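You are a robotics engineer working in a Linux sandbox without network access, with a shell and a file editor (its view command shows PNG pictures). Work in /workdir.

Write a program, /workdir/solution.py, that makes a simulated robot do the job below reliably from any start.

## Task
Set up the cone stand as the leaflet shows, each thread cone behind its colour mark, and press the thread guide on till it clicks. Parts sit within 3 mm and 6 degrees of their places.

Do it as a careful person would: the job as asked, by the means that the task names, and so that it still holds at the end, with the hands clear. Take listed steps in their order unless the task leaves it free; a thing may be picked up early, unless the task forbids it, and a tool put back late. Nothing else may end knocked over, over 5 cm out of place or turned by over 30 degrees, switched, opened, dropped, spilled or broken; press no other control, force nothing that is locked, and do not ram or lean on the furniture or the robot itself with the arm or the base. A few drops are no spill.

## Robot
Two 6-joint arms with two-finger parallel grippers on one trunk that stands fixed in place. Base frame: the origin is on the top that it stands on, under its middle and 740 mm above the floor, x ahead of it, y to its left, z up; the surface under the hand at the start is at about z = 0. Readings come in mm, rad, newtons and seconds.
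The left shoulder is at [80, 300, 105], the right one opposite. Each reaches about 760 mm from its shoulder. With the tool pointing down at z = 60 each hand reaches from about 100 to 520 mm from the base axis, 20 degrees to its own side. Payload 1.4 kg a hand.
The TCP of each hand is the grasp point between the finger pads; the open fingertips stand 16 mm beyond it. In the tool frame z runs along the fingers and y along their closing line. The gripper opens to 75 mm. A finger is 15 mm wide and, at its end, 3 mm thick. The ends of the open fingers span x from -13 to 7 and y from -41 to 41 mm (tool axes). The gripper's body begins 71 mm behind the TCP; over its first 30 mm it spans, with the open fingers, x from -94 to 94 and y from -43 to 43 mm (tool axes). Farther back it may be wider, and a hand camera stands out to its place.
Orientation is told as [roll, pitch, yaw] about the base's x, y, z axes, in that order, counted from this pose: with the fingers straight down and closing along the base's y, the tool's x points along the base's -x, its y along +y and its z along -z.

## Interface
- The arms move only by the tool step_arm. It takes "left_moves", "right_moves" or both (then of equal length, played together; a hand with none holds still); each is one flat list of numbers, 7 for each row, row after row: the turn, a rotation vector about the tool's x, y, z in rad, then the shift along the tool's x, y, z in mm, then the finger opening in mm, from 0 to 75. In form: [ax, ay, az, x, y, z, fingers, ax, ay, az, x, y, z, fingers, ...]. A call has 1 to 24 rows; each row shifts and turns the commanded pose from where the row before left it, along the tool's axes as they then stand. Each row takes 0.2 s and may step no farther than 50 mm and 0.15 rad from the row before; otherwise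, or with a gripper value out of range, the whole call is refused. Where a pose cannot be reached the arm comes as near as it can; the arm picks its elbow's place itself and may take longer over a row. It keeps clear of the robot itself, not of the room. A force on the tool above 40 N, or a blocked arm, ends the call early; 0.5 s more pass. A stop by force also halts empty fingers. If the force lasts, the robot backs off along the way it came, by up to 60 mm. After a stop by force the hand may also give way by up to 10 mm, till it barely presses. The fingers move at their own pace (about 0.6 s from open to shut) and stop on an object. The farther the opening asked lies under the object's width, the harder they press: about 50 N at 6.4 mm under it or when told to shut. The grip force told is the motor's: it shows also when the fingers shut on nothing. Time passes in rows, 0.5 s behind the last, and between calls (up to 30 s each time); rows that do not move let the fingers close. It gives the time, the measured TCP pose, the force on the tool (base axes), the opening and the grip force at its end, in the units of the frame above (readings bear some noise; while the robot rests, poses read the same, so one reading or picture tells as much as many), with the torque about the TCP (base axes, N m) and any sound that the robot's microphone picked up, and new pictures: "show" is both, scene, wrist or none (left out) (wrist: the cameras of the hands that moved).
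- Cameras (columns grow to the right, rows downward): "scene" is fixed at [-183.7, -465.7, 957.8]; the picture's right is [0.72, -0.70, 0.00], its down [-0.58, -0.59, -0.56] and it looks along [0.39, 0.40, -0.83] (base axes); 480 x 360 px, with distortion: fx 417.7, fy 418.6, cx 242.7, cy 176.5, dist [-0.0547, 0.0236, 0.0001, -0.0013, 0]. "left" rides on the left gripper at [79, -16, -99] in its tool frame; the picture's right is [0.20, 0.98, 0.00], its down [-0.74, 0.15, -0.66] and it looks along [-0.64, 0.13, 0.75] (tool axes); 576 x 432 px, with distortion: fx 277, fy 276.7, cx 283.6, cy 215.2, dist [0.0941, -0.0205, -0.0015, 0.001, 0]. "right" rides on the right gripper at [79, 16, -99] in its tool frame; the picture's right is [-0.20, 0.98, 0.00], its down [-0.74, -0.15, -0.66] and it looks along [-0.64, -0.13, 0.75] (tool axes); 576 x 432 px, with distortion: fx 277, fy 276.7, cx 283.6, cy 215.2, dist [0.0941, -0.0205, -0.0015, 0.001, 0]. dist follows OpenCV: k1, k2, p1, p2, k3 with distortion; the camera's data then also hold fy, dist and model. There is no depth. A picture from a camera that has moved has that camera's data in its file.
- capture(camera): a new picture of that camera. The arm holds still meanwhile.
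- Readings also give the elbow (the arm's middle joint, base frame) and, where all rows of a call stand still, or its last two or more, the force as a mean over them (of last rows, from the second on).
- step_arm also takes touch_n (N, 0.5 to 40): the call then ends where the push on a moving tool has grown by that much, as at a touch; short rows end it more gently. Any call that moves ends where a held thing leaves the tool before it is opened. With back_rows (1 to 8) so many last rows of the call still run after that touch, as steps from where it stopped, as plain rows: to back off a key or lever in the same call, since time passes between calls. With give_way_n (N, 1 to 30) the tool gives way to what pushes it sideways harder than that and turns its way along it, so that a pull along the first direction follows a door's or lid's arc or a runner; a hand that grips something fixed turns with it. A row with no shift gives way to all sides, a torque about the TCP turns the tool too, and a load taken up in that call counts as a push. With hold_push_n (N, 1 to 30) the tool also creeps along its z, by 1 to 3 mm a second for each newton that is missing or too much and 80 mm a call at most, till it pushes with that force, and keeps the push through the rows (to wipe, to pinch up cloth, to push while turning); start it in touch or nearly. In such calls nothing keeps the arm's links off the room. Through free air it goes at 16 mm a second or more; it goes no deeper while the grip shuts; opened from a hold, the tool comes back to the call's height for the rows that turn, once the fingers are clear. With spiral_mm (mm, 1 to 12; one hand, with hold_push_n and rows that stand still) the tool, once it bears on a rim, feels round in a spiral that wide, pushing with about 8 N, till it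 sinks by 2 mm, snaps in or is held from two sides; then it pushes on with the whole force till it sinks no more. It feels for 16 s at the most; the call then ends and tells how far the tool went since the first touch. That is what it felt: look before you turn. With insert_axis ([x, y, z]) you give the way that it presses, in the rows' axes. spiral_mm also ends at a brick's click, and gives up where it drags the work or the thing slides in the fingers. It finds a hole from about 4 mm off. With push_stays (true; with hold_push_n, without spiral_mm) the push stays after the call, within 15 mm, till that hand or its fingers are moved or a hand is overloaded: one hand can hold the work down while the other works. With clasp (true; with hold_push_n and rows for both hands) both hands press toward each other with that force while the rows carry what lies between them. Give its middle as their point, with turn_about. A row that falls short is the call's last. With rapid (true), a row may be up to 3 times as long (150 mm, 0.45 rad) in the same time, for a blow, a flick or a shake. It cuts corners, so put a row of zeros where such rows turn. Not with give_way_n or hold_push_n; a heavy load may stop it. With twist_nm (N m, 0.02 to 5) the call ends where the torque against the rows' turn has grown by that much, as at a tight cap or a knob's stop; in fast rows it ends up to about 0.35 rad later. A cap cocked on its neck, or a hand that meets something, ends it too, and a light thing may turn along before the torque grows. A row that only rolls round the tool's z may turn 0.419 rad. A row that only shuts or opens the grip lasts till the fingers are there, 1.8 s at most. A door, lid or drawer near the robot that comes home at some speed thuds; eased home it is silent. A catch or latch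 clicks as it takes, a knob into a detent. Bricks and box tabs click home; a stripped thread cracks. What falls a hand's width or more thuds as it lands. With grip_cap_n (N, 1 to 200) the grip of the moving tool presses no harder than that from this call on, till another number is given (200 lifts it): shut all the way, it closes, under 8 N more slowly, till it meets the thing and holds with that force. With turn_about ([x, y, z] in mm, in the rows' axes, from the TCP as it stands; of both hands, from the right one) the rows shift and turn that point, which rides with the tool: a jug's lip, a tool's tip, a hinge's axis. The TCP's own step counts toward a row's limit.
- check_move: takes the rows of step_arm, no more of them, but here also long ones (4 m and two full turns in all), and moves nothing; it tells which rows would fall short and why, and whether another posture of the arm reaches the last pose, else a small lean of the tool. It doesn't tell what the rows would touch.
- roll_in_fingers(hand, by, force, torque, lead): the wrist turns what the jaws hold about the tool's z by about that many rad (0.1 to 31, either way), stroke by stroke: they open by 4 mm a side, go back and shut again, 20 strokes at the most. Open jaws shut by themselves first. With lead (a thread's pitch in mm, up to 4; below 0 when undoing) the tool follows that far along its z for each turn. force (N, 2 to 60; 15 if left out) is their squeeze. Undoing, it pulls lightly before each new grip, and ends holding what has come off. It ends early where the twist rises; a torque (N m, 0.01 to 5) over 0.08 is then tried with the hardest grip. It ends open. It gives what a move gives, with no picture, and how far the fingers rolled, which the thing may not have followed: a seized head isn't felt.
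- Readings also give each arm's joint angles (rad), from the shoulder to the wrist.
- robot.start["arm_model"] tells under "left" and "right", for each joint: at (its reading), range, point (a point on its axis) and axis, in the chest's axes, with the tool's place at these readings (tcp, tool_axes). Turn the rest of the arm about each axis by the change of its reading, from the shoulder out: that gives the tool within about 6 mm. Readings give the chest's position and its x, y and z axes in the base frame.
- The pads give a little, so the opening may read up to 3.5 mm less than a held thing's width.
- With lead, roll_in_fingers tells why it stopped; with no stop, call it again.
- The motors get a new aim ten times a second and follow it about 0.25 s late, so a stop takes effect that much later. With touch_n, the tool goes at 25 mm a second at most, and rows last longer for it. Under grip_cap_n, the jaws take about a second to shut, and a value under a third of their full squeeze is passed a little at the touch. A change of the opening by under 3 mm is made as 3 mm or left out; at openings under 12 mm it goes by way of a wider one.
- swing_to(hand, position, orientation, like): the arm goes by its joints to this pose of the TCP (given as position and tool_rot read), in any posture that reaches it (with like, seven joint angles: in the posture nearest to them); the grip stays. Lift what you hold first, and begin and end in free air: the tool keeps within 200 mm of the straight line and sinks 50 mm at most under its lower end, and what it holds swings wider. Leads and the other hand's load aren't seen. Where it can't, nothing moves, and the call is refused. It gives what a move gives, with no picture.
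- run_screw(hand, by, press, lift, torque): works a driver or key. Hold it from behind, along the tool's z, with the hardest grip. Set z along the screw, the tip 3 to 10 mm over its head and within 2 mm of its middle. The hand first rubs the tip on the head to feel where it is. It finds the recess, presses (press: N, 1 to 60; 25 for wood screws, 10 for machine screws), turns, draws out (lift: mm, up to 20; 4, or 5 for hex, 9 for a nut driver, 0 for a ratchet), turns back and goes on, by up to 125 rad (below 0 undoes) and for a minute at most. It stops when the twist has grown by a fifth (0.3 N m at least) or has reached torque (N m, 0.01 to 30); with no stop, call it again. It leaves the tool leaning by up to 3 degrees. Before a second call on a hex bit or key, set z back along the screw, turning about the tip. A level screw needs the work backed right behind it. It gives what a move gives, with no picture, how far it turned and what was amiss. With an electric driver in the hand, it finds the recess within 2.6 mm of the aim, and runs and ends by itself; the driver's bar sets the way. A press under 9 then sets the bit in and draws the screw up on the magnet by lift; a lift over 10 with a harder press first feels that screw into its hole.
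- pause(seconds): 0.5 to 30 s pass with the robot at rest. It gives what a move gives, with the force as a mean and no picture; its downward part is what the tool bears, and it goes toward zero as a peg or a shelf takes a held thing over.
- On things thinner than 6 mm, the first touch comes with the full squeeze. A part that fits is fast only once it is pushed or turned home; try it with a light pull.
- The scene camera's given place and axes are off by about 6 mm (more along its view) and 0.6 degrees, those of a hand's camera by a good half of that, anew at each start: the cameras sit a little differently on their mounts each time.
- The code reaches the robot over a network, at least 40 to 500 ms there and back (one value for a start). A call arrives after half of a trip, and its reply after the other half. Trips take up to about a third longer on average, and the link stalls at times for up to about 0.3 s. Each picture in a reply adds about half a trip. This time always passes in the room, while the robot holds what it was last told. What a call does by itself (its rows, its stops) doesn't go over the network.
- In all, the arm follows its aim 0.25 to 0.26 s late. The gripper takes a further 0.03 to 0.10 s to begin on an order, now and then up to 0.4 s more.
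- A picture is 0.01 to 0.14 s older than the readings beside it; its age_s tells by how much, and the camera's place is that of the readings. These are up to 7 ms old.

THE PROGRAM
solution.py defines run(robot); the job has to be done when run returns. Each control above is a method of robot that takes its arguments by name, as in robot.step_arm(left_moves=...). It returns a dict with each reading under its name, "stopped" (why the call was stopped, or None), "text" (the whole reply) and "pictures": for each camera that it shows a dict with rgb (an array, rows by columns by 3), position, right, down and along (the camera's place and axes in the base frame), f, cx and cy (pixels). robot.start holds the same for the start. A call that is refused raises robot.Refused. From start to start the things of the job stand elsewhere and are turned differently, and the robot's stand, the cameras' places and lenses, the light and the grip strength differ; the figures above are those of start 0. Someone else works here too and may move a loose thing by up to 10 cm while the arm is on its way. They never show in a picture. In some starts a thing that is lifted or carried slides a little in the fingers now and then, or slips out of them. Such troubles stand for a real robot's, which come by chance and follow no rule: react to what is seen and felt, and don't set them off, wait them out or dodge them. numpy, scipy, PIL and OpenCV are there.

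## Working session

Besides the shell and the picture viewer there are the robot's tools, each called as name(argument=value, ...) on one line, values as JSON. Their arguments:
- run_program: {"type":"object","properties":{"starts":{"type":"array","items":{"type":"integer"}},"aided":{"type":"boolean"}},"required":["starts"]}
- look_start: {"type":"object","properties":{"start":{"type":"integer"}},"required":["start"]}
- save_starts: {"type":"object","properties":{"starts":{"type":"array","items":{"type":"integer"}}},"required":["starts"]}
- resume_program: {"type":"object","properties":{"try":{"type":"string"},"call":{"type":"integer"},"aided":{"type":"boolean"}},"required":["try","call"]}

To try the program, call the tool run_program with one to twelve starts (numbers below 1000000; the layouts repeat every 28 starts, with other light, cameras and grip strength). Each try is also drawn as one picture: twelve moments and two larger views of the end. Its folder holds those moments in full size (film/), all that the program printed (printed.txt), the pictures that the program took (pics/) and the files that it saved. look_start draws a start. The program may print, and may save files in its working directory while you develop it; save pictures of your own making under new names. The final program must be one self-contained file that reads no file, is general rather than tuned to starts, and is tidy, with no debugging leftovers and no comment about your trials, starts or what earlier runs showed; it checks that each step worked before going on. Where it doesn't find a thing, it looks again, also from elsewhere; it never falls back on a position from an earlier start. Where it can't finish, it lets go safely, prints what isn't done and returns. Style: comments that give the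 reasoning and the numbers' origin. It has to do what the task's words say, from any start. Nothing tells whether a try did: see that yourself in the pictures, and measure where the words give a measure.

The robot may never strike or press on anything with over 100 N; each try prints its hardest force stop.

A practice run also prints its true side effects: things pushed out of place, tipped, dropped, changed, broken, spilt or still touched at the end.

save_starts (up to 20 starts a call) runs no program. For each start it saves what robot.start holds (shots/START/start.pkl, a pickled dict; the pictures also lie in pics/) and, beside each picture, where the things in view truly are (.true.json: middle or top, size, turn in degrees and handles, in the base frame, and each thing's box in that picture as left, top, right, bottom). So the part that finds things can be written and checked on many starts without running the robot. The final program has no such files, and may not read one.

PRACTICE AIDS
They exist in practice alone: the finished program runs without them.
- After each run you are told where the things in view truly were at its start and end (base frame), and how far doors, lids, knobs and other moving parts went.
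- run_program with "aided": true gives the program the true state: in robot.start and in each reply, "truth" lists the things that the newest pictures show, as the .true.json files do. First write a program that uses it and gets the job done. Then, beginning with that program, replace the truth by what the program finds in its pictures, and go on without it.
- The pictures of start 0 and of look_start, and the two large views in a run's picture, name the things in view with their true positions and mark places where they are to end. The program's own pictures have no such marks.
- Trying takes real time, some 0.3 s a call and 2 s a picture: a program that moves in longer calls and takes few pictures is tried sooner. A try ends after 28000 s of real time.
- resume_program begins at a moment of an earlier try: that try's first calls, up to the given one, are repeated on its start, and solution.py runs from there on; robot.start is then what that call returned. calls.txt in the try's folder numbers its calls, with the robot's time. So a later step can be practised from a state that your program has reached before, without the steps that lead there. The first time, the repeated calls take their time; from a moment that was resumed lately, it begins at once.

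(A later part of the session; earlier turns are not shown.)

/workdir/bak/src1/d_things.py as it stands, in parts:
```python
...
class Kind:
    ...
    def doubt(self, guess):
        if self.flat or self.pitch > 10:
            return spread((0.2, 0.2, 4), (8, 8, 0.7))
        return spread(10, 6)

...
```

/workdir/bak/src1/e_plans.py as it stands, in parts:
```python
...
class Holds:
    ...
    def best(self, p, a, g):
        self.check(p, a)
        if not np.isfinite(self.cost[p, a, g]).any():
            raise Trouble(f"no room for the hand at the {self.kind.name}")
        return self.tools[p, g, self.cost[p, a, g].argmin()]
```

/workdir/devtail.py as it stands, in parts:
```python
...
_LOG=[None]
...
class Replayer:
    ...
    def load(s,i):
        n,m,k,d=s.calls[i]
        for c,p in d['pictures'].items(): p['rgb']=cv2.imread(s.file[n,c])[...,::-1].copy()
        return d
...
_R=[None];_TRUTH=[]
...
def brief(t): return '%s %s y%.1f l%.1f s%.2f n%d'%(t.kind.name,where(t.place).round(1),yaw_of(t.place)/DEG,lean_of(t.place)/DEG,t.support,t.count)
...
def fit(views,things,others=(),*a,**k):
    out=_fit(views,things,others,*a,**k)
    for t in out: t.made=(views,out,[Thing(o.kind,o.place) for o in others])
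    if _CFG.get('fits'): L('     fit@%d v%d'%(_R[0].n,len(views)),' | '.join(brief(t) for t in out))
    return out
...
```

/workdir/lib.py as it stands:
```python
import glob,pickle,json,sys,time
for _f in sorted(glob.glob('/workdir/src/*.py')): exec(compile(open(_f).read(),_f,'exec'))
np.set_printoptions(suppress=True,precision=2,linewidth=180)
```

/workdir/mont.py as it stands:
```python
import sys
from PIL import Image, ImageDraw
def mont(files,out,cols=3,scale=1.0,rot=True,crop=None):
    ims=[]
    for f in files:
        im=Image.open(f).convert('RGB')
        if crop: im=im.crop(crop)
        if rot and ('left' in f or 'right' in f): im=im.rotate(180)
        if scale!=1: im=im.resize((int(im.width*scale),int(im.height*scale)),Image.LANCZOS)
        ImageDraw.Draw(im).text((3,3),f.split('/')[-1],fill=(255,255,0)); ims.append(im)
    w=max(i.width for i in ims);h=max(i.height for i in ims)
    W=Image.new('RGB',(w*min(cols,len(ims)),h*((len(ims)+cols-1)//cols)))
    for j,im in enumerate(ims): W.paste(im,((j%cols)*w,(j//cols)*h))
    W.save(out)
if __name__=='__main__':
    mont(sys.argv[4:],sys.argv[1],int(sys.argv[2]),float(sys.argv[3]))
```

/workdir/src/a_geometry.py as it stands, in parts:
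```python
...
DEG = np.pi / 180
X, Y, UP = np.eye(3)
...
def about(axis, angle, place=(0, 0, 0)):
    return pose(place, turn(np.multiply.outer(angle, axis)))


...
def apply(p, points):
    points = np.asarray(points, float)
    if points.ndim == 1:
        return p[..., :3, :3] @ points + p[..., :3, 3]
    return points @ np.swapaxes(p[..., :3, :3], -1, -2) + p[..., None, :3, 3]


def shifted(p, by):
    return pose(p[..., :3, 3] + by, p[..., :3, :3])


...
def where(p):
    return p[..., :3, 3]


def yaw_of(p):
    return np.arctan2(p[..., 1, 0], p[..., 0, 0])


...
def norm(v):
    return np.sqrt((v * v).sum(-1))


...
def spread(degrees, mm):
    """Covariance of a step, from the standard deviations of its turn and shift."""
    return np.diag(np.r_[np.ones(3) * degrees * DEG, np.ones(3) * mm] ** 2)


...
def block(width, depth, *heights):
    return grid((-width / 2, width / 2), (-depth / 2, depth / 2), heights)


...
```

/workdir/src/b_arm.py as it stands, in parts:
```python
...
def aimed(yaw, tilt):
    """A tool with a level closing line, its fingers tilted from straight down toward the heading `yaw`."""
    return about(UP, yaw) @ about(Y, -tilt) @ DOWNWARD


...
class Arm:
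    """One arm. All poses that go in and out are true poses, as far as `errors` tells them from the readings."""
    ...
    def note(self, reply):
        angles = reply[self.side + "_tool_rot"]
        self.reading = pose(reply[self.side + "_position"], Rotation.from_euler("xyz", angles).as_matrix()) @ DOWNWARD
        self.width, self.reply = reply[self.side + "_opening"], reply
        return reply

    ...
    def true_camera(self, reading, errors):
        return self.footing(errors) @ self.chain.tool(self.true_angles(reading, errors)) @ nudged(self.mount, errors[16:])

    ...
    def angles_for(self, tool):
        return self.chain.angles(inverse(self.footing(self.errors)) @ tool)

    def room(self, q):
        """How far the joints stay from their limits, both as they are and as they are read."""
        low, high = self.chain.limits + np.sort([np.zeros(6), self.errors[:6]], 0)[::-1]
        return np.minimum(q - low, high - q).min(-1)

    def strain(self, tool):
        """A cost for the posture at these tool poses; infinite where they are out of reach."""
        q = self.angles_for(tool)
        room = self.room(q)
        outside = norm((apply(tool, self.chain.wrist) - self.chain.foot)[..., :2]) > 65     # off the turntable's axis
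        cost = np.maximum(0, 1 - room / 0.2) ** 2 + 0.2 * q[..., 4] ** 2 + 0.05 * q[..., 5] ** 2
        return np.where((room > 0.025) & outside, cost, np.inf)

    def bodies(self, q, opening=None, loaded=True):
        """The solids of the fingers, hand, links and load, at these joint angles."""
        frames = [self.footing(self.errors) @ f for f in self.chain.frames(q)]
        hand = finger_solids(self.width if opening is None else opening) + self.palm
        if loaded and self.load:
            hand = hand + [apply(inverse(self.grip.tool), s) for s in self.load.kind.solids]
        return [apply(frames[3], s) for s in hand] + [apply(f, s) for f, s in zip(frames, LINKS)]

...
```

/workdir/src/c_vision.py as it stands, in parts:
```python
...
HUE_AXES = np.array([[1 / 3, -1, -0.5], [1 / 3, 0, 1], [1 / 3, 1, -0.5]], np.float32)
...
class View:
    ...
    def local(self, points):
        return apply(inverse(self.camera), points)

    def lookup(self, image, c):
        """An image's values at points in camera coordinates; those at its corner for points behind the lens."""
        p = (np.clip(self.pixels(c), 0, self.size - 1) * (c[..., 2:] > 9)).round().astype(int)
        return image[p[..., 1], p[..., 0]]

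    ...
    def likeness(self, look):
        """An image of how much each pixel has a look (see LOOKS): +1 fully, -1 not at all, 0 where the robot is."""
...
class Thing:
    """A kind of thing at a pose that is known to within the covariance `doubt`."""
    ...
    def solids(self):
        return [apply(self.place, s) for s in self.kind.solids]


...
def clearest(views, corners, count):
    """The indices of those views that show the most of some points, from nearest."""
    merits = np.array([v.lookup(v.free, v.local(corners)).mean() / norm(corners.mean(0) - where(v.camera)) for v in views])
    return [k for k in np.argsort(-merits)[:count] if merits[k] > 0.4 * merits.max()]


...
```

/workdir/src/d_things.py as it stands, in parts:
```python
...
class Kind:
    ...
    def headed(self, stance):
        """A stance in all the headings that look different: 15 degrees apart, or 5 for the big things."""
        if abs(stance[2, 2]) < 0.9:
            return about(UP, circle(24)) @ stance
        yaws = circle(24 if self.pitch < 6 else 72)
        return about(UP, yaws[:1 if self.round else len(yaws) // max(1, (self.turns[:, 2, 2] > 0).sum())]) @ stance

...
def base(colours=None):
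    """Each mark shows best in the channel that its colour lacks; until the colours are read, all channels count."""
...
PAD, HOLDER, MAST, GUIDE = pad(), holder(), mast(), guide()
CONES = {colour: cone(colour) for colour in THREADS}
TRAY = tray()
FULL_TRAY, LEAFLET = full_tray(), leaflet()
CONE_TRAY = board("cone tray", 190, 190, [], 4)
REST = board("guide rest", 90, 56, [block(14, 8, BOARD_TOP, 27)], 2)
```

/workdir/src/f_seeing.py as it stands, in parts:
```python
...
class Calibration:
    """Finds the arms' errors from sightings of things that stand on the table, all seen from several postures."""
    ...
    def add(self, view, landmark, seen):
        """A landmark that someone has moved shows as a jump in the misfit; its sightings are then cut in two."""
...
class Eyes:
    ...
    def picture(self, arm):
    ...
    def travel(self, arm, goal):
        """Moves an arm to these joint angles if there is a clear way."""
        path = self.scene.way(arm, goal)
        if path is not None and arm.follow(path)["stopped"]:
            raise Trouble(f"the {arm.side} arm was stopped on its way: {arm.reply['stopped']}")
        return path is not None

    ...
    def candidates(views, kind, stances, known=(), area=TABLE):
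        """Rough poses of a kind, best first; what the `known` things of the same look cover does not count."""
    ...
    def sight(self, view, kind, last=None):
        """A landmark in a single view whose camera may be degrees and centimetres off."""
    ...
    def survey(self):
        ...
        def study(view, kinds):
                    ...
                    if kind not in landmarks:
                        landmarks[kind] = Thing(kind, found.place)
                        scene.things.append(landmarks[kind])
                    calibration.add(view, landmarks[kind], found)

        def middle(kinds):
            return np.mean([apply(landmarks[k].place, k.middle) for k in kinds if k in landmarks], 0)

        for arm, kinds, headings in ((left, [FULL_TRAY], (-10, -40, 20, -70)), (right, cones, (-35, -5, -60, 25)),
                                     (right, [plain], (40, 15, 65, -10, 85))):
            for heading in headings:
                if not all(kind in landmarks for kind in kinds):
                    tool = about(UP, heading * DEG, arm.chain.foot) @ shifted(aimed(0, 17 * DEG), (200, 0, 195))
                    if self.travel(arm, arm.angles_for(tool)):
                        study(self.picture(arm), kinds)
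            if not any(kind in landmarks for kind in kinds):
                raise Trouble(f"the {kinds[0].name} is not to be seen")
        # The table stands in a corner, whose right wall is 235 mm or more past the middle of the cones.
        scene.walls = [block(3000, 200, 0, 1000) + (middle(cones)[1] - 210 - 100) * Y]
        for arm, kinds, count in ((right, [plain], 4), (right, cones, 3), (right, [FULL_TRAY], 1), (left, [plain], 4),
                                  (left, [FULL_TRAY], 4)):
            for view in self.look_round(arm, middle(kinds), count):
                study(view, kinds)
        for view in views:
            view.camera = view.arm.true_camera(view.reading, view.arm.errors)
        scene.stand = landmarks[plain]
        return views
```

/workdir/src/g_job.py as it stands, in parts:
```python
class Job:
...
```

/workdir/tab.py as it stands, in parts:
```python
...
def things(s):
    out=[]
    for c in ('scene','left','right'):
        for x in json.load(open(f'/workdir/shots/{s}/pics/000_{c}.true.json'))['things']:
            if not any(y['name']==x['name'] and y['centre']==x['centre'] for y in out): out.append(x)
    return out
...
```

```bash
cd /workdir; for r in runs/011*; do echo $r; grep -v "thread cone" $r/dev.log | cut -c1-150; grep "^    .*thread cone" $r/dev.log; done
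```

```text
runs/011_start0
mount left [-0.11  0.01  0.17  1.58  0.11 -2.05] 1.00
mount right [ 0.04  0.04 -0.06  0.25 -2.35 -3.24] 0.97
no sight #6 pad tray 6.4s
no sight #8 pad tray 5.6s
no sight #11 pad tray 4.8s
no sight #14 pad tray 4.8s
Traceback (most recent call last):
  File "solution.py", line 1349, in run
    try: devrun(_R[0])
         ~~~~~~^^^^^^^
  File "<string>", line 11, in devrun
  File "solution.py", line 1269, in run
    job.eyes.survey()
    ~~~~~~~~~~~~~~~^^
  File "solution.py", line 1342, in h
    t=_tm.process_time();r=g(*a,**k);f(r,_tm.process_time()-t,*a,**k);return r
                           ~^^^^^^^^
  File "solution.py", line 1237, in survey
    raise Trouble(f"the {kinds[0].name} is not to be seen")
<run_path>.Trouble: the pad tray is not to be seen

real 74 s cpu 22 s calls 14
runs/011_start6
mount left [-0.01 -0.05 -0.15  1.29  3.18  2.77] 0.99
mount right [ 0.09 -0.02 -0.13 -0.48  1.13  2.25] 0.97
no sight #6 pad tray 6.1s
cal #8 l pad tray [285.1 199.7  -1.3] y-81.6 l0.5 s0.83 n118 -> cost 0  [281.2 200.2  -0. ] 0.2s
cal #13 r base [ 244.7 -154.3    2.5] y-88.8 l1.4 s0.94 n184 -> cost 6  [ 246.3 -158.7    0. ] 0.4s
cal #17 r base [ 243.1 -156.     0.1] y-89.7 l0.3 s0.93 n213 -> cost 7  [ 242.8 -162.6    0. ] 0.7s
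cal #19 r base [ 243.2 -163.3   -0.8] y-90.7 l0.2 s0.93 n221 -> cost 7  [ 243.3 -161.6    0. ] 0.6s
cal #21 r base [ 243.2 -162.6   -2.3] y-90.4 l0.6 s0.94 n175 -> cost 12  [ 243.5 -161.1    0. ] 0.5s
cal #24 r base [ 242.8 -162.1   -1.2] y-90.2 l0.5 s0.94 n205 -> cost 16  [ 242.8 -159.3    0. ] 0.5s
cal #35 r pad tray [277.8 204.8  -4.2] y-80.4 l0.4 s0.79 n160 -> cost 43  [281.6 201.3  -0. ] 0.4s
cal #40 l base [ 242.  -164.7    8.6] y-90.3 l0.8 s0.91 n209 -> cost 50  [ 243.1 -162.3    0.1] 0.4s
cal #42 l base [ 246.  -161.5    0.1] y-90.4 l0.4 s0.93 n184 -> cost 52  [ 243.3 -163.7    0.1] 0.6s
cal #44 l base [ 245.1 -162.6    0.5] y-90.4 l0.1 s0.90 n191 -> cost 54  [ 243.1 -162.9    0.1] 0.4s
cal #47 l base [ 242.7 -161.9   -0.9] y-90.4 l0.5 s0.92 n200 -> cost 56  [ 243.  -163.2    0.1] 0.5s
cal #50 l pad tray [280.5 202.1  -1.8] y-80.9 l0.7 s0.80 n172 -> cost 63  [281.2 200.5  -0.1] 0.3s
cal #52 l pad tray [280.8 200.2  -0.8] y-81.2 l0.2 s0.77 n175 -> cost 65  [280.9 200.5  -0.1] 0.3s
cal #55 l pad tray [280.8 199.8   2.7] y-80.8 l0.4 s0.84 n146 -> cost 68  [279.7 200.4  -0.1] 0.3s
cal #58 l pad tray [280.  201.3  -0.7] y-80.7 l0.4 s0.81 n160 -> cost 71  [279.9 200.5  -0.2] 0.3s
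errors left [ 0.61  0.24 -1.59  0.83  1.01 -0.35] [ 0.65  1.1   0.42 -0.23  0.34 -0.71  0.01] [ 0.02  1.1  -1.14] [-0.12  1.18  0.44]
errors right [ 0.16 -0.51  0.81 -1.    1.27  1.45] [ 0.57  0.35 -0.06 -0.23 -0.04 -0.9   0.  ] [-0.02 -1.1   0.58] [ 0.75 -0.03 -0.39]
    pad tray [279.9 200.5  -0.2] y-80.8 l0.0 s0.00 n0
    base [ 242.2 -162.3    0.2] y-90.4 l0.0 s0.00 n0
real 263 s cpu 54 s calls 58
    yellow thread cone [ 369.4 -484.6    7.7] y-23.3 l0.5 s0.00 n0
    green thread cone [ 233.2 -529.8    8. ] y-49.5 l0.1 s0.00 n0
    red thread cone [ 328.2 -548.6    7.2] y-40.0 l0.2 s0.00 n0
    blue thread cone [ 251.1 -435.4    7.7] y-33.8 l0.4 s0.00 n0
runs/011_start9
mount left [ 0.2  -0.12 -0.39  3.43 -0.4  -3.04] 0.99
mount right [ 0.07 -0.01  0.06 -0.41 -2.58 -2.1 ] 0.91
cal #6 l pad tray [355.5 170.    2.3] y-89.2 l1.7 s0.79 n146 -> cost 0  [347.3 178.   -0. ] 0.2s
cal #18 r base [ 265.3 -122.8    1.9] y-89.5 l0.1 s0.92 n206 -> cost 15  [ 265.1 -122.5    0. ] 0.3s
cal #22 r base [ 265.6 -122.6    0.2] y-89.5 l0.2 s0.90 n213 -> cost 15  [ 265.1 -122.2    0. ] 0.4s
cal #24 r base [ 266.7 -121.5    0.1] y-89.6 l0.3 s0.92 n219 -> cost 17  [ 265.7 -122.4    0. ] 0.4s
cal #27 r base [ 268.4 -121.8    0. ] y-89.5 l0.2 s0.94 n201 -> cost 20  [ 266.6 -122.8    0.1] 0.6s
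cal #29 r base [ 268.7 -123.6    1.1] y-89.7 l0.1 s0.96 n186 -> cost 24  [ 266.8 -122.3    0. ] 0.4s
cal #40 r pad tray [325.  182.3   0.6] y-89.3 l0.7 s0.78 n142 -> cost 46  [339.5 173.1  -0. ] 0.5s
cal #45 l base [ 272.1 -130.6    9.9] y-91.7 l0.9 s0.91 n230 -> cost 51  [ 273.9 -131.5    0.1] 0.5s
cal #47 l base [ 274.6 -130.9   -0.3] y-92.1 l0.5 s0.92 n183 -> cost 53  [ 274.  -131.8    0.1] 0.4s
cal #50 l base [ 273.2 -129.1   -0.7] y-91.7 l0.9 s0.94 n236 -> cost 60  [ 273.9 -132.     0.2] 0.5s
cal #52 l base [ 274.5 -131.1    0.1] y-91.9 l0.5 s0.93 n199 -> cost 63  [ 273.7 -131.6    0.2] 0.4s
cal #55 l pad tray [341.9 171.5   1.1] y-91.1 l0.5 s0.71 n143 -> cost 66  [341.4 171.8  -0.1] 0.5s
cal #57 l pad tray [342.  170.5   0.6] y-91.0 l0.3 s0.82 n175 -> cost 69  [341.2 171.7  -0.1] 0.5s
cal #60 l pad tray [340.8 172.3  -2.4] y-90.8 l0.3 s0.77 n165 -> cost 75  [340.7 172.   -0.2] 0.4s
cal #63 l pad tray [341.  171.7   0.4] y-90.9 l0.3 s0.72 n146 -> cost 76  [340.7 172.   -0.2] 0.4s
errors left [-0.92  0.34 -1.06  1.64 -0.66  1.16] [ 0.54  0.81  0.29 -0.57 -0.01 -0.75 -0.01] [-0.12  0.27 -1.44] [0.12 0.38 0.03]
errors right [-1.91 -1.01  2.05  3.11 -2.53  0.69] [ 0.37  0.    0.02 -0.65 -0.11 -0.35 -0.02] [ 0.12 -0.27  0.3 ] [0.05 1.03 0.17]
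    pad tray [340.7 172.   -0.2] y-90.9 l0.0 s0.00 n0
    base [ 272.8 -130.6    0.2] y-91.7 l0.0 s0.00 n0
real 264 s cpu 52 s calls 63
    green thread cone [ 269.4 -478.8    7.3] y-4.6 l0.3 s0.00 n0
    red thread cone [ 359.8 -513.1    6.5] y19.3 l0.4 s0.00 n0
    blue thread cone [ 302.7 -388.7    7.3] y30.8 l0.3 s0.00 n0
    yellow thread cone [ 393.8 -422.9    6.6] y-27.0 l0.3 s0.00 n0
```

```bash
cd /workdir; python3 mont.py v/m.png 4 0.55 $(ls runs/011_start0/pics/0*_left.png | tail -4) $(ls runs/011_start6/pics/0*_left.png | tail -8) $(ls runs/011_start6/pics/0*_right.png | sed -n '4,7p')
```

```text
(no output)
```

View /workdir/v/m.png

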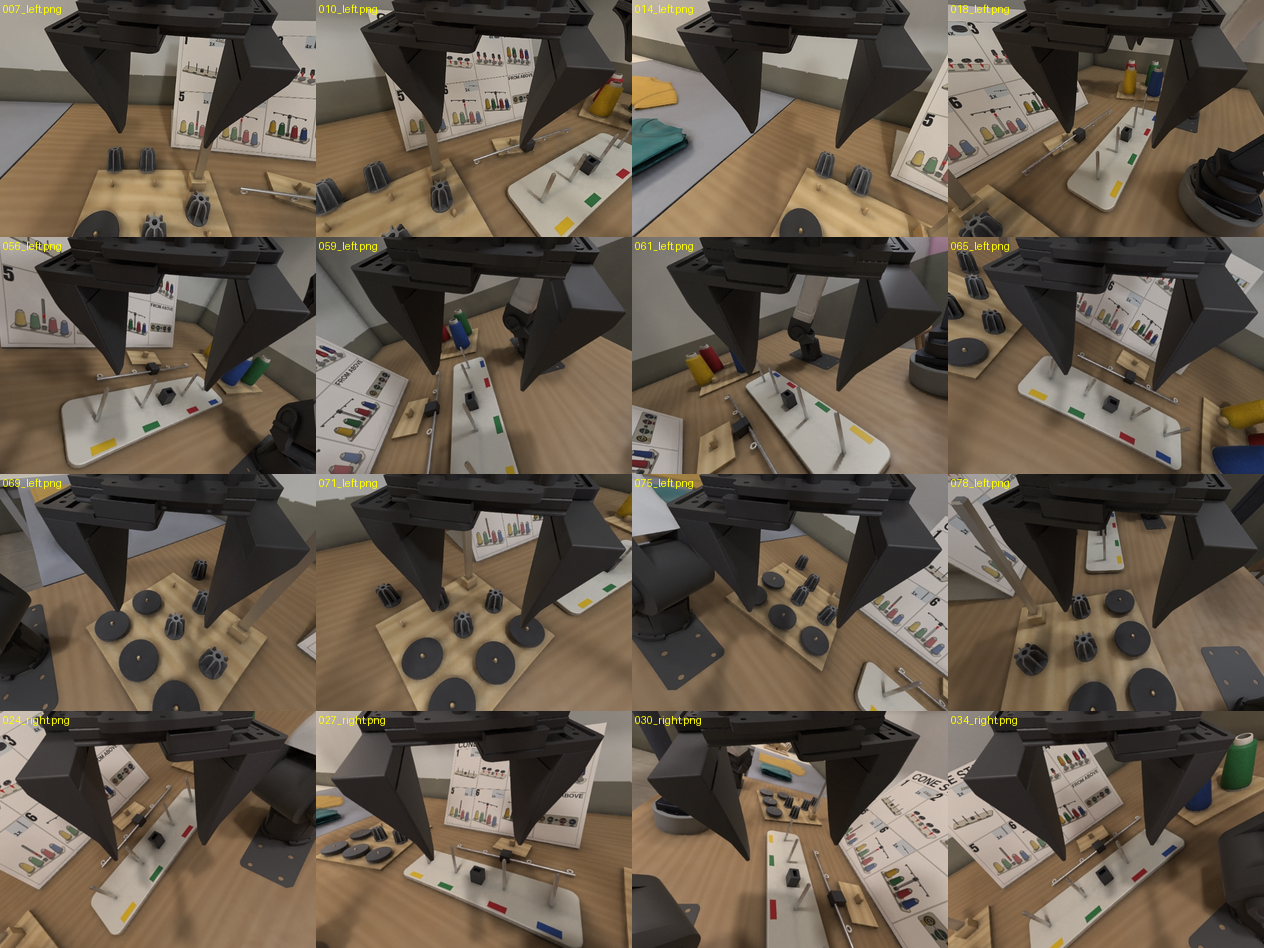

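```bash
cd /workdir; python3 - <<'E'
exec(open('/workdir/lib.py').read())
class R: start=pickle.load(open('shots/0/start.pkl','rb'))
a=Arm(R,'left')
for tilt in (5,10,15,20,25):
  for z in (160,175,190,210):
    r=np.arange(60,400,5.);t=shifted(aimed(0,tilt*DEG),a.chain.foot+np.c_[r,0*r,0*r+z]);ok=np.isfinite(a.strain(t))&(a.room(a.angles_for(t))>.06)
    if ok.any():
        c=where(t[ok][0]@a.mount);print(tilt,z,r[ok][[0,-1]],'cam',c[[0,2]].round(),'near edge x %.0f'%(c[0]+c[2]*np.tan((41+tilt-37)*DEG)),'tips %.0f'%(c[0]+c[2]*np.tan((34+tilt)*DEG)))
E
```

```text
5 160 [135. 350.] cam [107. 252.] near edge x 147 tips 311
5 175 [175. 310.] cam [147. 267.] near edge x 189 tips 363
10 160 [115. 395.] cam [ 79. 244.] near edge x 140 tips 315
10 175 [140. 375.] cam [104. 259.] near edge x 169 tips 354
10 190 [175. 340.] cam [139. 274.] near edge x 207 tips 404
15 160 [100. 395.] cam [ 57. 235.] near edge x 138 tips 328
15 175 [120. 395.] cam [ 77. 250.] near edge x 163 tips 365
15 190 [140. 395.] cam [ 97. 265.] near edge x 188 tips 402
15 210 [185. 355.] cam [142. 285.] near edge x 240 tips 470
20 160 [ 90. 395.] cam [ 41. 226.] near edge x 142 tips 352
20 175 [105. 395.] cam [ 56. 241.] near edge x 163 tips 388
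20 190 [120. 395.] cam [ 71. 256.] near edge x 185 tips 423
20 210 [150. 395.] cam [101. 276.] near edge x 224 tips 481
25 160 [100. 395.] cam [ 46. 216.] near edge x 165 tips 406
25 175 [100. 395.] cam [ 46. 231.] near edge x 174 tips 431
25 190 [105. 395.] cam [ 51. 246.] near edge x 187 tips 461
25 210 [125. 395.] cam [ 71. 266.] near edge x 218 tips 514
```

```bash
cd /workdir; python3 - <<'E'
p='src/f_seeing.py';s=open(p).read()
s=s.replace("""        for arm, kinds, headings in ((left, [FULL_TRAY], (-10, -40, 20, -70)), (right, cones, (-35, -5, -60, 25)),
                                     (right, [plain], (40, 15, 65, -10, 85))):
            for heading in headings:
                if not all(kind in landmarks for kind in kinds):
                    tool = about(UP, heading * DEG, arm.chain.foot) @ shifted(aimed(0, 17 * DEG), (200, 0, 195))
                    if self.travel(arm, arm.angles_for(tool)):
                        study(self.picture(arm), kinds)
""","""        for arm, kinds, heading in ((left, [FULL_TRAY], -15), (right, cones, -30), (right, [plain], 40)):
            for aside, radius in ((0, 130), (-28, 130), (28, 130), (0, 210), (-45, 190), (45, 190)):
                if not all(kind in landmarks for kind in kinds):
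                    if self.travel(arm, arm.angles_for(arm.drawn_in((heading + aside) * DEG, radius))):
                        study(self.picture(arm), kinds)
""")
s=s.replace("""        # The table stands in a corner, whose right wall is 235 mm or more past the middle of the cones.
        scene.walls = [block(3000, 200, 0, 1000) + (middle(cones)[1] - 210 - 100) * Y]
""","""        # The table stands in a corner, whose right wall is 235 mm or more past the middle of the cones. Till the
        # leaflet is found, a wider one is taken to stand close behind the base.
        scene.walls = [block(3000, 200, 0, 1000) + (middle(cones)[1] - 210 - 100) * Y,
                       LEAFLET.solids[0] * (1, 1.5, 1) + middle([plain]) + 140 * X]
""")
s+='''
    def detect(self, views, kind, number, known):
        """Up to `number` things of a kind that the views show, besides the `known` things."""
        found = []
        for stance in kind.stances:
            for level in kind.levels if len(found) < number else ():
                guesses = self.candidates(views, kind, shifted(kind.headed(stance), level * UP), known + found)
                for guess in islice(guesses, 4 * number + 4 * (not kind.round)):
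                    thing = self.refine(views, Thing(kind, guess, kind.doubt(guess)), known + found)
                    found.append(thing)
        return found

    def refine(self, views, thing, others):
        """Fits one thing in the views that show it best."""
        chosen = clearest(views, apply(thing.place, np.vstack(thing.kind.cores)), 3)
        return fit([views[k] for k in chosen] or views[-1:], [thing], others, reaches=(10, 10, 7, 4, 3, 2))[0]
'''
open(p,'w').write(s)
p='src/b_arm.py';s=open(p).read()
s=s.replace('''    def bodies(self, q, opening''','''    def drawn_in(self, heading, radius):
        """A tool pose over the table's things, close to the arm's foot, from which the camera sees them well."""
        return about(UP, heading, self.chain.foot) @ shifted(aimed(0, 17 * DEG), (radius, 0, 125 + 0.35 * radius))

    def bodies(self, q, opening''')
open(p,'w').write(s)
E
cat > det0.py <<'E'
exec(open('/workdir/lib.py').read())
exec(open('/workdir/devtail.py').read())
import os
def dataset(run):
    """survey views of a run, cached"""
    R=Replayer(glob.glob('/workdir/runs/'+run+'*')[0]);_R[0]=R;_LOG[0]=sys.stdout
    job=Job(R);log=open(R.run+'/dev.log').read()
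    return R,job
def views_of(run):
    _LOG[0]=open('/dev/null','w')
    R=Replayer(glob.glob('/workdir/runs/'+run+'*')[0]);_R[0]=R;job=Job(R);e=job.eyes;sc=job.scene
    cache=R.run+'/cal.pkl';views=[];caps=[i for i,c in enumerate(R.calls) if c[1]=='capture'][:24]
    for i in caps:
        for a in job.arms:
            j=max(k for k in range(i) if a.side+'_position' in R.calls[k][3]);a.note(R.calls[j][3])
        R.i=i-1;arm=job.arms[R.calls[i][2]['camera']=='right'];views.append(e.picture(arm))
    if not os.path.exists(cache):
        cal=Calibration(job.arms);marks={};plain=base()
        for v in views:
            for k in ([FULL_TRAY] if v.arm.side=='left' or plain in marks else [])+(list(CONES.values()) if v.arm.side=='right' else [])+([plain] if len(marks)>3 else []):
                v.camera=v.arm.true_camera(v.reading,v.arm.errors);f=e.sight(v,k,marks[k].place if k in marks else None)
                if f: marks.setdefault(k,Thing(k,f.place));cal.add(v,marks[k],f)
        pickle.dump(([a.errors for a in job.arms],{k.name:t.place for k,t in marks.items()}),open(cache,'wb'))
    err,marks=pickle.load(open(cache,'rb'))
    for a,x in zip(job.arms,err): a.errors=x
    for v in views: v.camera=v.arm.true_camera(v.reading,v.arm.errors)
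    sc.stand=Thing(base(),marks['base']);_LOG[0]=sys.stdout
    return job,views,marks
if __name__=='__main__':
    job,views,marks=views_of(sys.argv[1]);e=job.eyes;known=[job.scene.stand]
    for kind,n,levels in ((PAD,4,(15,)),(HOLDER,4,(5,)),*[(c,1,(6,)) for c in CONES.values()],(TRAY,1,(0,)),(CONE_TRAY,1,(0,)),(REST,1,(0,)),(GUIDE,1,(5,)),(MAST,1,(8,)),(LEAFLET,1,(0,))):
        kind.levels=levels;kind.doubt=(lambda g:spread((0.2,0.2,4),(8,8,.7))) if kind.flat or kind is LEAFLET else (lambda g:spread(10,6))
        t=time.time();f=e.detect(views,kind,n,known) if 0 else []
        for st in kind.stances:
            gs=list(islice(e.candidates(views,kind,shifted(kind.headed(st),levels[0]*UP),known),n+3));t1=time.time()
            for g in gs:
                th=e.refine(views,Thing(kind,g,kind.doubt(g)),known);f.append(th);print('   ',where(g).round(),round(yaw_of(g)/DEG),'->',brief(th))
            print(kind.name,'%.1f %.1f'%(t1-t,time.time()-t1));t=time.time()
        for th in sorted(f,key=lambda t:-t.support*t.count**.3):
            if sum(k.kind is kind for k in known)<n and th.support>.5 and all(norm(apply(th.place,kind.middle)-apply(k.place,kind.middle))>22 for k in known if k.kind is kind): known.append(th)
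E
python3 det0.py 011_start9
```

```text
    [264. 172.  15.] 0 -> felt pad [264.6 174.2  12.3] y0.0 l2.8 s0.79 n77
    [340. 248.  15.] 0 -> felt pad [342.  248.4  13.6] y0.1 l4.1 s0.81 n72
    [264. 248.  15.] 0 -> felt pad [267.7 246.8  11.1] y0.0 l0.2 s0.96 n95
    [260.  96.  15.] 0 -> felt pad [262.3  97.5  14.5] y0.1 l4.1 s0.62 n48
    [440. 304.  15.] 0 -> felt pad [434.2 308.5   6. ] y0.2 l12.1 s0.40 n25
    [424. 304.  15.] 0 -> felt pad [421.1 305.8  16. ] y0.3 l12.6 s0.39 n26
    [372.  60.  15.] 0 -> felt pad [370.4  54.7  14.4] y-0.7 l16.2 s0.31 n25
felt pad 0.8 0.1
    [340. 172.   5.] 0 -> cone holder [341.  173.1   6.8] y-0.0 l1.2 s0.91 n81
    [364.  64.   5.] 0 -> cone holder [366.2  66.5   4.8] y0.0 l0.6 s0.80 n79
    [416. 172.   5.] 0 -> cone holder [417.2 171.9   8.1] y-0.0 l1.9 s0.93 n76
    [436. 308.   5.] 0 -> cone holder [438.  307.8  -2.3] y0.6 l26.7 s0.41 n32
    [ 268. -132.    5.] 0 -> cone holder [ 273.7 -124.8   -0.9] y-0.1 l13.2 s0.27 n23
    [380.  64.   5.] 0 -> cone holder [375.9  65.9  -0.5] y0.1 l3.7 s0.44 n41
    [412. 304.   5.] 0 -> cone holder [413.  300.7   2.6] y0.3 l7.8 s0.29 n26
cone holder 0.8 0.2
    [428. 291.  23.] -90 -> cone holder [426.4 287.   22. ] y-91.5 l103.5 s0.48 n25
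    [351.  64.  23.] 180 -> cone holder [353.4  64.4  20.7] y-179.0 l102.9 s0.54 n32
    [438. 158.  23.] -30 -> cone holder [437.5 158.9  23.4] y-31.5 l92.2 s0.40 n28
    [428. 329.  23.] 90 -> cone holder [430.4 326.6  17.5] y92.8 l107.1 s0.34 n22
    [334. 162.  23.] -120 -> cone holder [334.2 160.1  22.3] y-120.4 l96.8 s0.39 n22
    [385.  64.  23.] 0 -> cone holder [387.3  65.1  21.3] y0.5 l110.8 s0.26 n21
    [406. 174.  23.] 150 -> cone holder [404.8 178.7  24.9] y149.4 l99.1 s0.65 n25
cone holder 3.8 0.2
    [ 396. -422.    6.] 0 -> yellow thread cone [ 394.4 -423.     6.7] y0.0 l0.5 s0.83 n137
    [ 374. -412.    6.] 0 -> yellow thread cone [ 376.4 -408.9   -0.9] y0.1 l6.2 s0.26 n43
    [ 412. -439.    6.] 0 -> yellow thread cone [ 403.1 -430.3   14.8] y-0.0 l0.3 s0.29 n48
    [ 418. -412.    6.] 0 -> yellow thread cone [ 420.7 -411.8   -0.4] y-0.0 l2.4 s0.24 n35
yellow thread cone 0.4 0.1
    [ 372. -414.   33.] 165 -> yellow thread cone [ 371.3 -415.1   32.3] y-17.6 l88.7 s0.20 n17
    [ 463. -403.   33.] 15 -> yellow thread cone [ 464.5 -400.5   40.8] y15.7 l100.7 s0.19 n25
    [ 444. -471.   33.] -45 -> yellow thread cone [ 452.9 -471.1   34.8] y-44.7 l95.7 s0.17 n27
    [ 380. -399.   33.] 120 -> yellow thread cone [ 375.2 -402.5   30.9] y-46.5 l85.7 s0.24 n23
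yellow thread cone 0.5 0.1
    [ 269. -478.    6.] 0 -> green thread cone [ 269.2 -479.     7.4] y-0.0 l0.4 s0.99 n177
    [ 252. -461.    6.] 0 -> green thread cone [ 253.3 -461.     4.9] y-0.0 l0.3 s0.19 n32
    [ 286. -494.    6.] 0 -> green thread cone [ 267.2 -477.3    3. ] y1.0 l14.9 s0.28 n50
    [ 247. -483.    6.] 0 -> green thread cone [ 272.9 -479.9    3.1] y-0.3 l12.1 s0.31 n51
green thread cone 0.4 0.1
    [ 323. -531.   33.] -45 -> green thread cone [ 324.  -524.    35.1] y138.2 l85.7 s0.20 n35
    [ 254. -462.   33.] 135 -> green thread cone [ 252.1 -464.    37.9] y118.3 l90.4 s0.27 n27
    [ 306. -515.   33.] -45 -> green thread cone [ 307.8 -509.4   36.8] y-43.1 l104.1 s0.22 n32
    [ 269. -458.   33.] 90 -> green thread cone [ 262.3 -461.4   36. ] y-86.2 l79.4 s0.10 n10
green thread cone 0.5 0.1
    [ 357. -510.    6.] 0 -> red thread cone [ 360.3 -512.6    7.1] y-0.0 l0.4 s0.92 n141
    [ 384. -527.    6.] 0 -> red thread cone [ 375.9 -523.    10.8] y0.0 l1.2 s0.31 n44
    [ 335. -510.    6.] 0 -> red thread cone [ 345.9 -511.5   -1.8] y0.0 l2.0 s0.33 n47
    [ 346. -488.    6.] 0 -> red thread cone [ 353.2 -505.8    1. ] y0.0 l1.3 s0.34 n50
red thread cone 0.4 0.1
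    [ 342. -495.   33.] 135 -> red thread cone [ 343.5 -503.2   28.2] y-40.2 l81.4 s0.18 n14
    [ 394. -578.   33.] -60 -> red thread cone [ 392.3 -581.1   37.4] y-60.3 l99.2 s0.23 n29
    [ 437. -516.   33.] 0 -> red thread cone [ 433.4 -517.5   34.6] y0.1 l93.3 s0.18 n22
    [ 337. -510.   33.] 180 -> red thread cone [ 339.8 -510.7   30.7] y179.6 l92.7 s0.16 n12
red thread cone 0.6 0.2
    [ 308. -390.    6.] 0 -> blue thread cone [ 303.7 -388.5    7.4] y0.0 l0.3 s0.99 n168
    [ 286. -378.    6.] 0 -> blue thread cone [ 289.4 -381.1    0.4] y0.0 l0.5 s0.27 n45
    [ 330. -406.    6.] 0 -> blue thread cone [ 328.4 -402.3    7.3] y0.1 l4.5 s0.08 n16
    [ 286. -406.    6.] 0 -> blue thread cone [ 289.7 -399.7    3.5] y0.0 l1.1 s0.19 n34
blue thread cone 0.5 0.2
    [ 377. -390.   33.] 0 -> blue thread cone [ 381.4 -383.6   37.2] y0.9 l99.0 s0.18 n26
    [ 278. -381.   33.] 165 -> blue thread cone [ 280.3 -381.7   30. ] y162.9 l100.7 s0.19 n14
    [ 278. -399.   33.] -150 -> blue thread cone [ 278.9 -401.5   31.6] y-150.1 l102.5 s0.14 n12
    [ 342. -398.   33.] -15 -> blue thread cone [ 343.7 -401.2   34.2] y-14.0 l92.3 s0.16 n28
blue thread cone 0.5 0.1
    [417. 172.   0.] 0 -> pad tray [401.4 171.4  -0.1] y-1.2 l0.2 s0.52 n104
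    [417. 172.   0.] 90 -> pad tray [401.4 171.4  -0.1] y88.8 l0.2 s0.50 n105
    [417. 172.   0.] 180 -> pad tray [401.4 171.4  -0.1] y178.8 l0.2 s0.48 n99
    [417. 172.   0.] -90 -> pad tray [401.7 171.4  -0.1] y-91.2 l0.2 s0.50 n100
pad tray 28.3 0.2
    [417. -59.   0.] 0 -> cone tray [423.9 -65.3  -0.3] y-2.2 l0.1 s0.22 n44
    [151. 340.   0.] 85 -> cone tray [158.  345.1  -0.2] y88.1 l0.0 s0.29 n28
    [620. 333.   0.] 85 -> cone tray [627.4 331.3  -0. ] y88.6 l0.0 s0.40 n43
    [424.  -3.   0.] 0 -> cone tray [418.3  -6.6  -0.1] y4.3 l0.1 s0.18 n33
cone tray 7.3 0.1
    [487. 403.   0.] 0 -> guide rest [494.9 406.8   0. ] y-1.0 l0.0 s0.20 n10
    [ 242. -346.    0.] 140 -> guide rest [ 254.5 -345.5    0.4] y144.4 l0.0 s0.12 n11
    [487. 403.   0.] 175 -> guide rest [494.9 406.7   0.1] y178.4 l0.0 s0.20 n10
    [515. 403.   0.] 5 -> guide rest [514.8 407.7   0. ] y0.5 l0.0 s0.23 n9
guide rest 9.3 0.1
    [432. 303.   5.] 105 -> thread guide [438.1 305.8  -5.6] y96.9 l8.4 s0.30 n56
    [432. 300.   5.] 0 -> thread guide [435.1 299.1   0.2] y1.0 l4.7 s0.20 n26
    [429. 318.   5.] 90 -> thread guide [431.2 320.9   2. ] y100.0 l9.2 s0.28 n48
    [ 423. -114.    5.] 60 -> thread guide [ 421.6 -115.7    7.4] y84.7 l2.2 s0.96 n168
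thread guide 3.3 0.2
    [432. 331.  15.] 0 -> thread guide [431.4 332.7  13.2] y5.2 l91.1 s0.16 n19
    [435. 305.  15.] -165 -> thread guide [428.1 303.6  13.3] y-158.7 l84.4 s0.19 n24
    [422. 300.  15.] 105 -> thread guide [417.6 295.6  12.5] y100.8 l93.5 s0.29 n41
    [419. 321.  15.] 90 -> thread guide [419.1 320.2  13.9] y93.7 l89.9 s0.30 n45
thread guide 5.4 0.1
    [252. 108.   8.] 30 -> mast [252.8 105.9   3.4] y29.0 l1.4 s0.21 n58
    [252. 108.   8.] 165 -> mast [246.9 110.    4.4] y164.0 l3.8 s0.25 n33
    [438. 123.   8.] 15 -> mast [436.8 122.1   7.6] y20.4 l7.4 s0.32 n75
    [255.  63.   8.] 75 -> mast [260.4  65.   10.5] y66.5 l1.9 s0.28 n98
mast 20.9 0.2
    [ 306. -323.   12.] 180 -> mast [ 313.3 -323.    15.7] y178.4 l89.9 s0.44 n161
    [ 312. -113.   12.] 180 -> mast [ 313.1 -115.9   14.3] y-179.2 l84.2 s0.28 n88
    [ 228. -167.   12.] 180 -> mast [ 227.8 -163.9   12.5] y178.4 l89.3 s0.79 n323
    [ 306. -127.   12.] 0 -> mast [ 316.9 -127.    18.2] y-1.0 l90.7 s0.43 n158
mast 17.4 0.2
    [ 516. -108.    0.] -5 -> leaflet [ 510.4 -103.1    0.6] y-5.9 l0.1 s0.88 n129
    [516. -48.   0.] 170 -> leaflet [516. -48.   0.] y170.0 l0.0 s0.00 n0
    [468. 444.   0.] -95 -> leaflet [468. 444.   0.] y-95.0 l0.0 s0.00 n0
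    [ 516. -108.    0.] 175 -> leaflet [ 516. -108.    0.] y175.0 l0.0 s0.00 n0
leaflet 2.4 0.2
```

```bash
cd /workdir; cat > lk.py <<'E'
exec(open('/workdir/det0.py').read().split("if __name__")[0])
job,views,marks=views_of(sys.argv[1]);idx=eval(sys.argv[2]);looks=sys.argv[3:]
rows=[np.hstack([views[i].rgb.astype(np.uint8)[::-1,::-1] for i in idx])]
for l in looks: rows.append(np.hstack([np.repeat(((views[i].likeness(l)[::-1,::-1]+1)*127).astype(np.uint8)[...,None],3,2) for i in idx]))
cv2.imwrite('v/m.png',cv2.resize(np.vstack(rows)[...,::-1],None,fx=.6,fy=.6,interpolation=cv2.INTER_AREA));print(len(views))
E
python3 lk.py 011_start9 "[6,10,-4,-2,-1]" timber metal dark
```

```text
22
```

View /workdir/v/m.png

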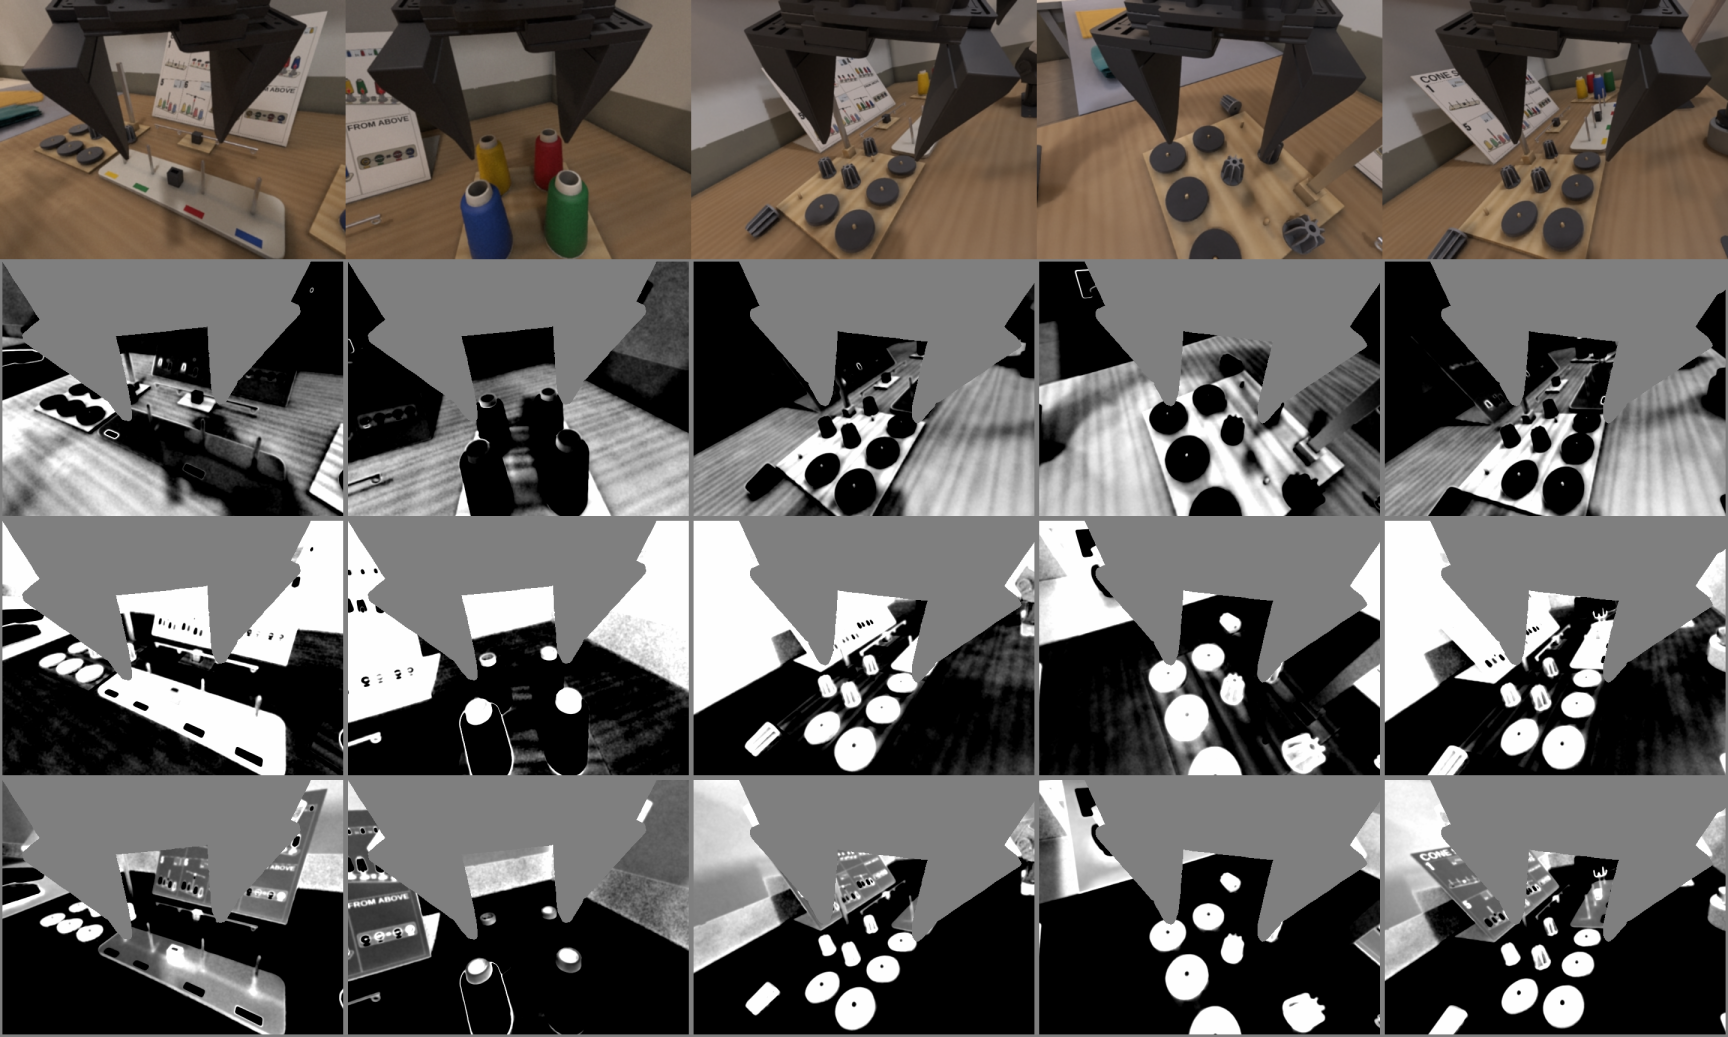

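```bash
cd /workdir; cat > lk2.py <<'E'
exec(open('/workdir/det0.py').read().split("if __name__")[0])
rows=[]
for run,idx in (('011_start9',[6,-4,-2]),('011_start6',[6,10,-2])):
    job,views,marks=views_of(run);T=marks['pad tray']
    for v in views[-4:]:
        h=cv2.GaussianBlur(np.log(v.rgb+8)@HUE_AXES,(0,0),1.);d=v.likeness('dark')
        def med(r):
            s=np.linspace(-100,100,60);P=np.vstack([np.c_[s,0*s+r*k,0*s+8] for k in(1,-1)]+[np.c_[0*s+r*k,s,0*s+8] for k in(1,-1)]);c=v.local(apply(T,P));ok=v.lookup(d,c)<-.9
            return v.lookup(h,c)[ok]
        a,b=med(105),med(135);print(run,np.median(a,0)-np.median(b,0),a.std(0),b.std(0),np.median(b,0))
    r=[]
    for i in idx:
        v=views[i];h=cv2.GaussianBlur(np.log(v.rgb+8)@HUE_AXES,(0,0),1.5)[::-1,::-1]
        r.append(np.clip((h[...,2]-np.median(h[300:,:,2]))*1500+128,0,255).astype(np.uint8))
    rows.append(np.hstack(r))
cv2.imwrite('v/m.png',cv2.resize(np.vstack(rows),None,fx=.6,fy=.6,interpolation=cv2.INTER_AREA))
E
python3 lk2.py
```

```text
011_start9 [0.14 0.05 0.02] [0.18 0.06 0.01] [0.18 0.03 0.01] [ 4.64 -0.51  0.02]
011_start9 [0.18 0.05 0.02] [0.14 0.04 0.01] [0.17 0.03 0.  ] [ 4.59 -0.51  0.02]
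011_start9 [0.21 0.04 0.02] [0.13 0.05 0.01] [0.15 0.04 0.01] [ 4.66 -0.48  0.02]
011_start9 [0.15 0.05 0.02] [0.17 0.06 0.01] [0.11 0.03 0.  ] [ 4.6  -0.5   0.02]Traceback (most recent call last):
  File "/workdir/lk2.py", line 4, in <module>
    job,views,marks=views_of(run);T=marks['pad tray']
                    ~~~~~~~~^^^^^
  File "<string>", line 18, in views_of
  File "/workdir/src/d_things.py", line 162, in base
    outlines += [Outline(m, lacks[colours[k]] if colours else DARK) for k, m in enumerate(marks())]
                                                                                          ~~~~~^^
TypeError: 'dict' object is not callable
```

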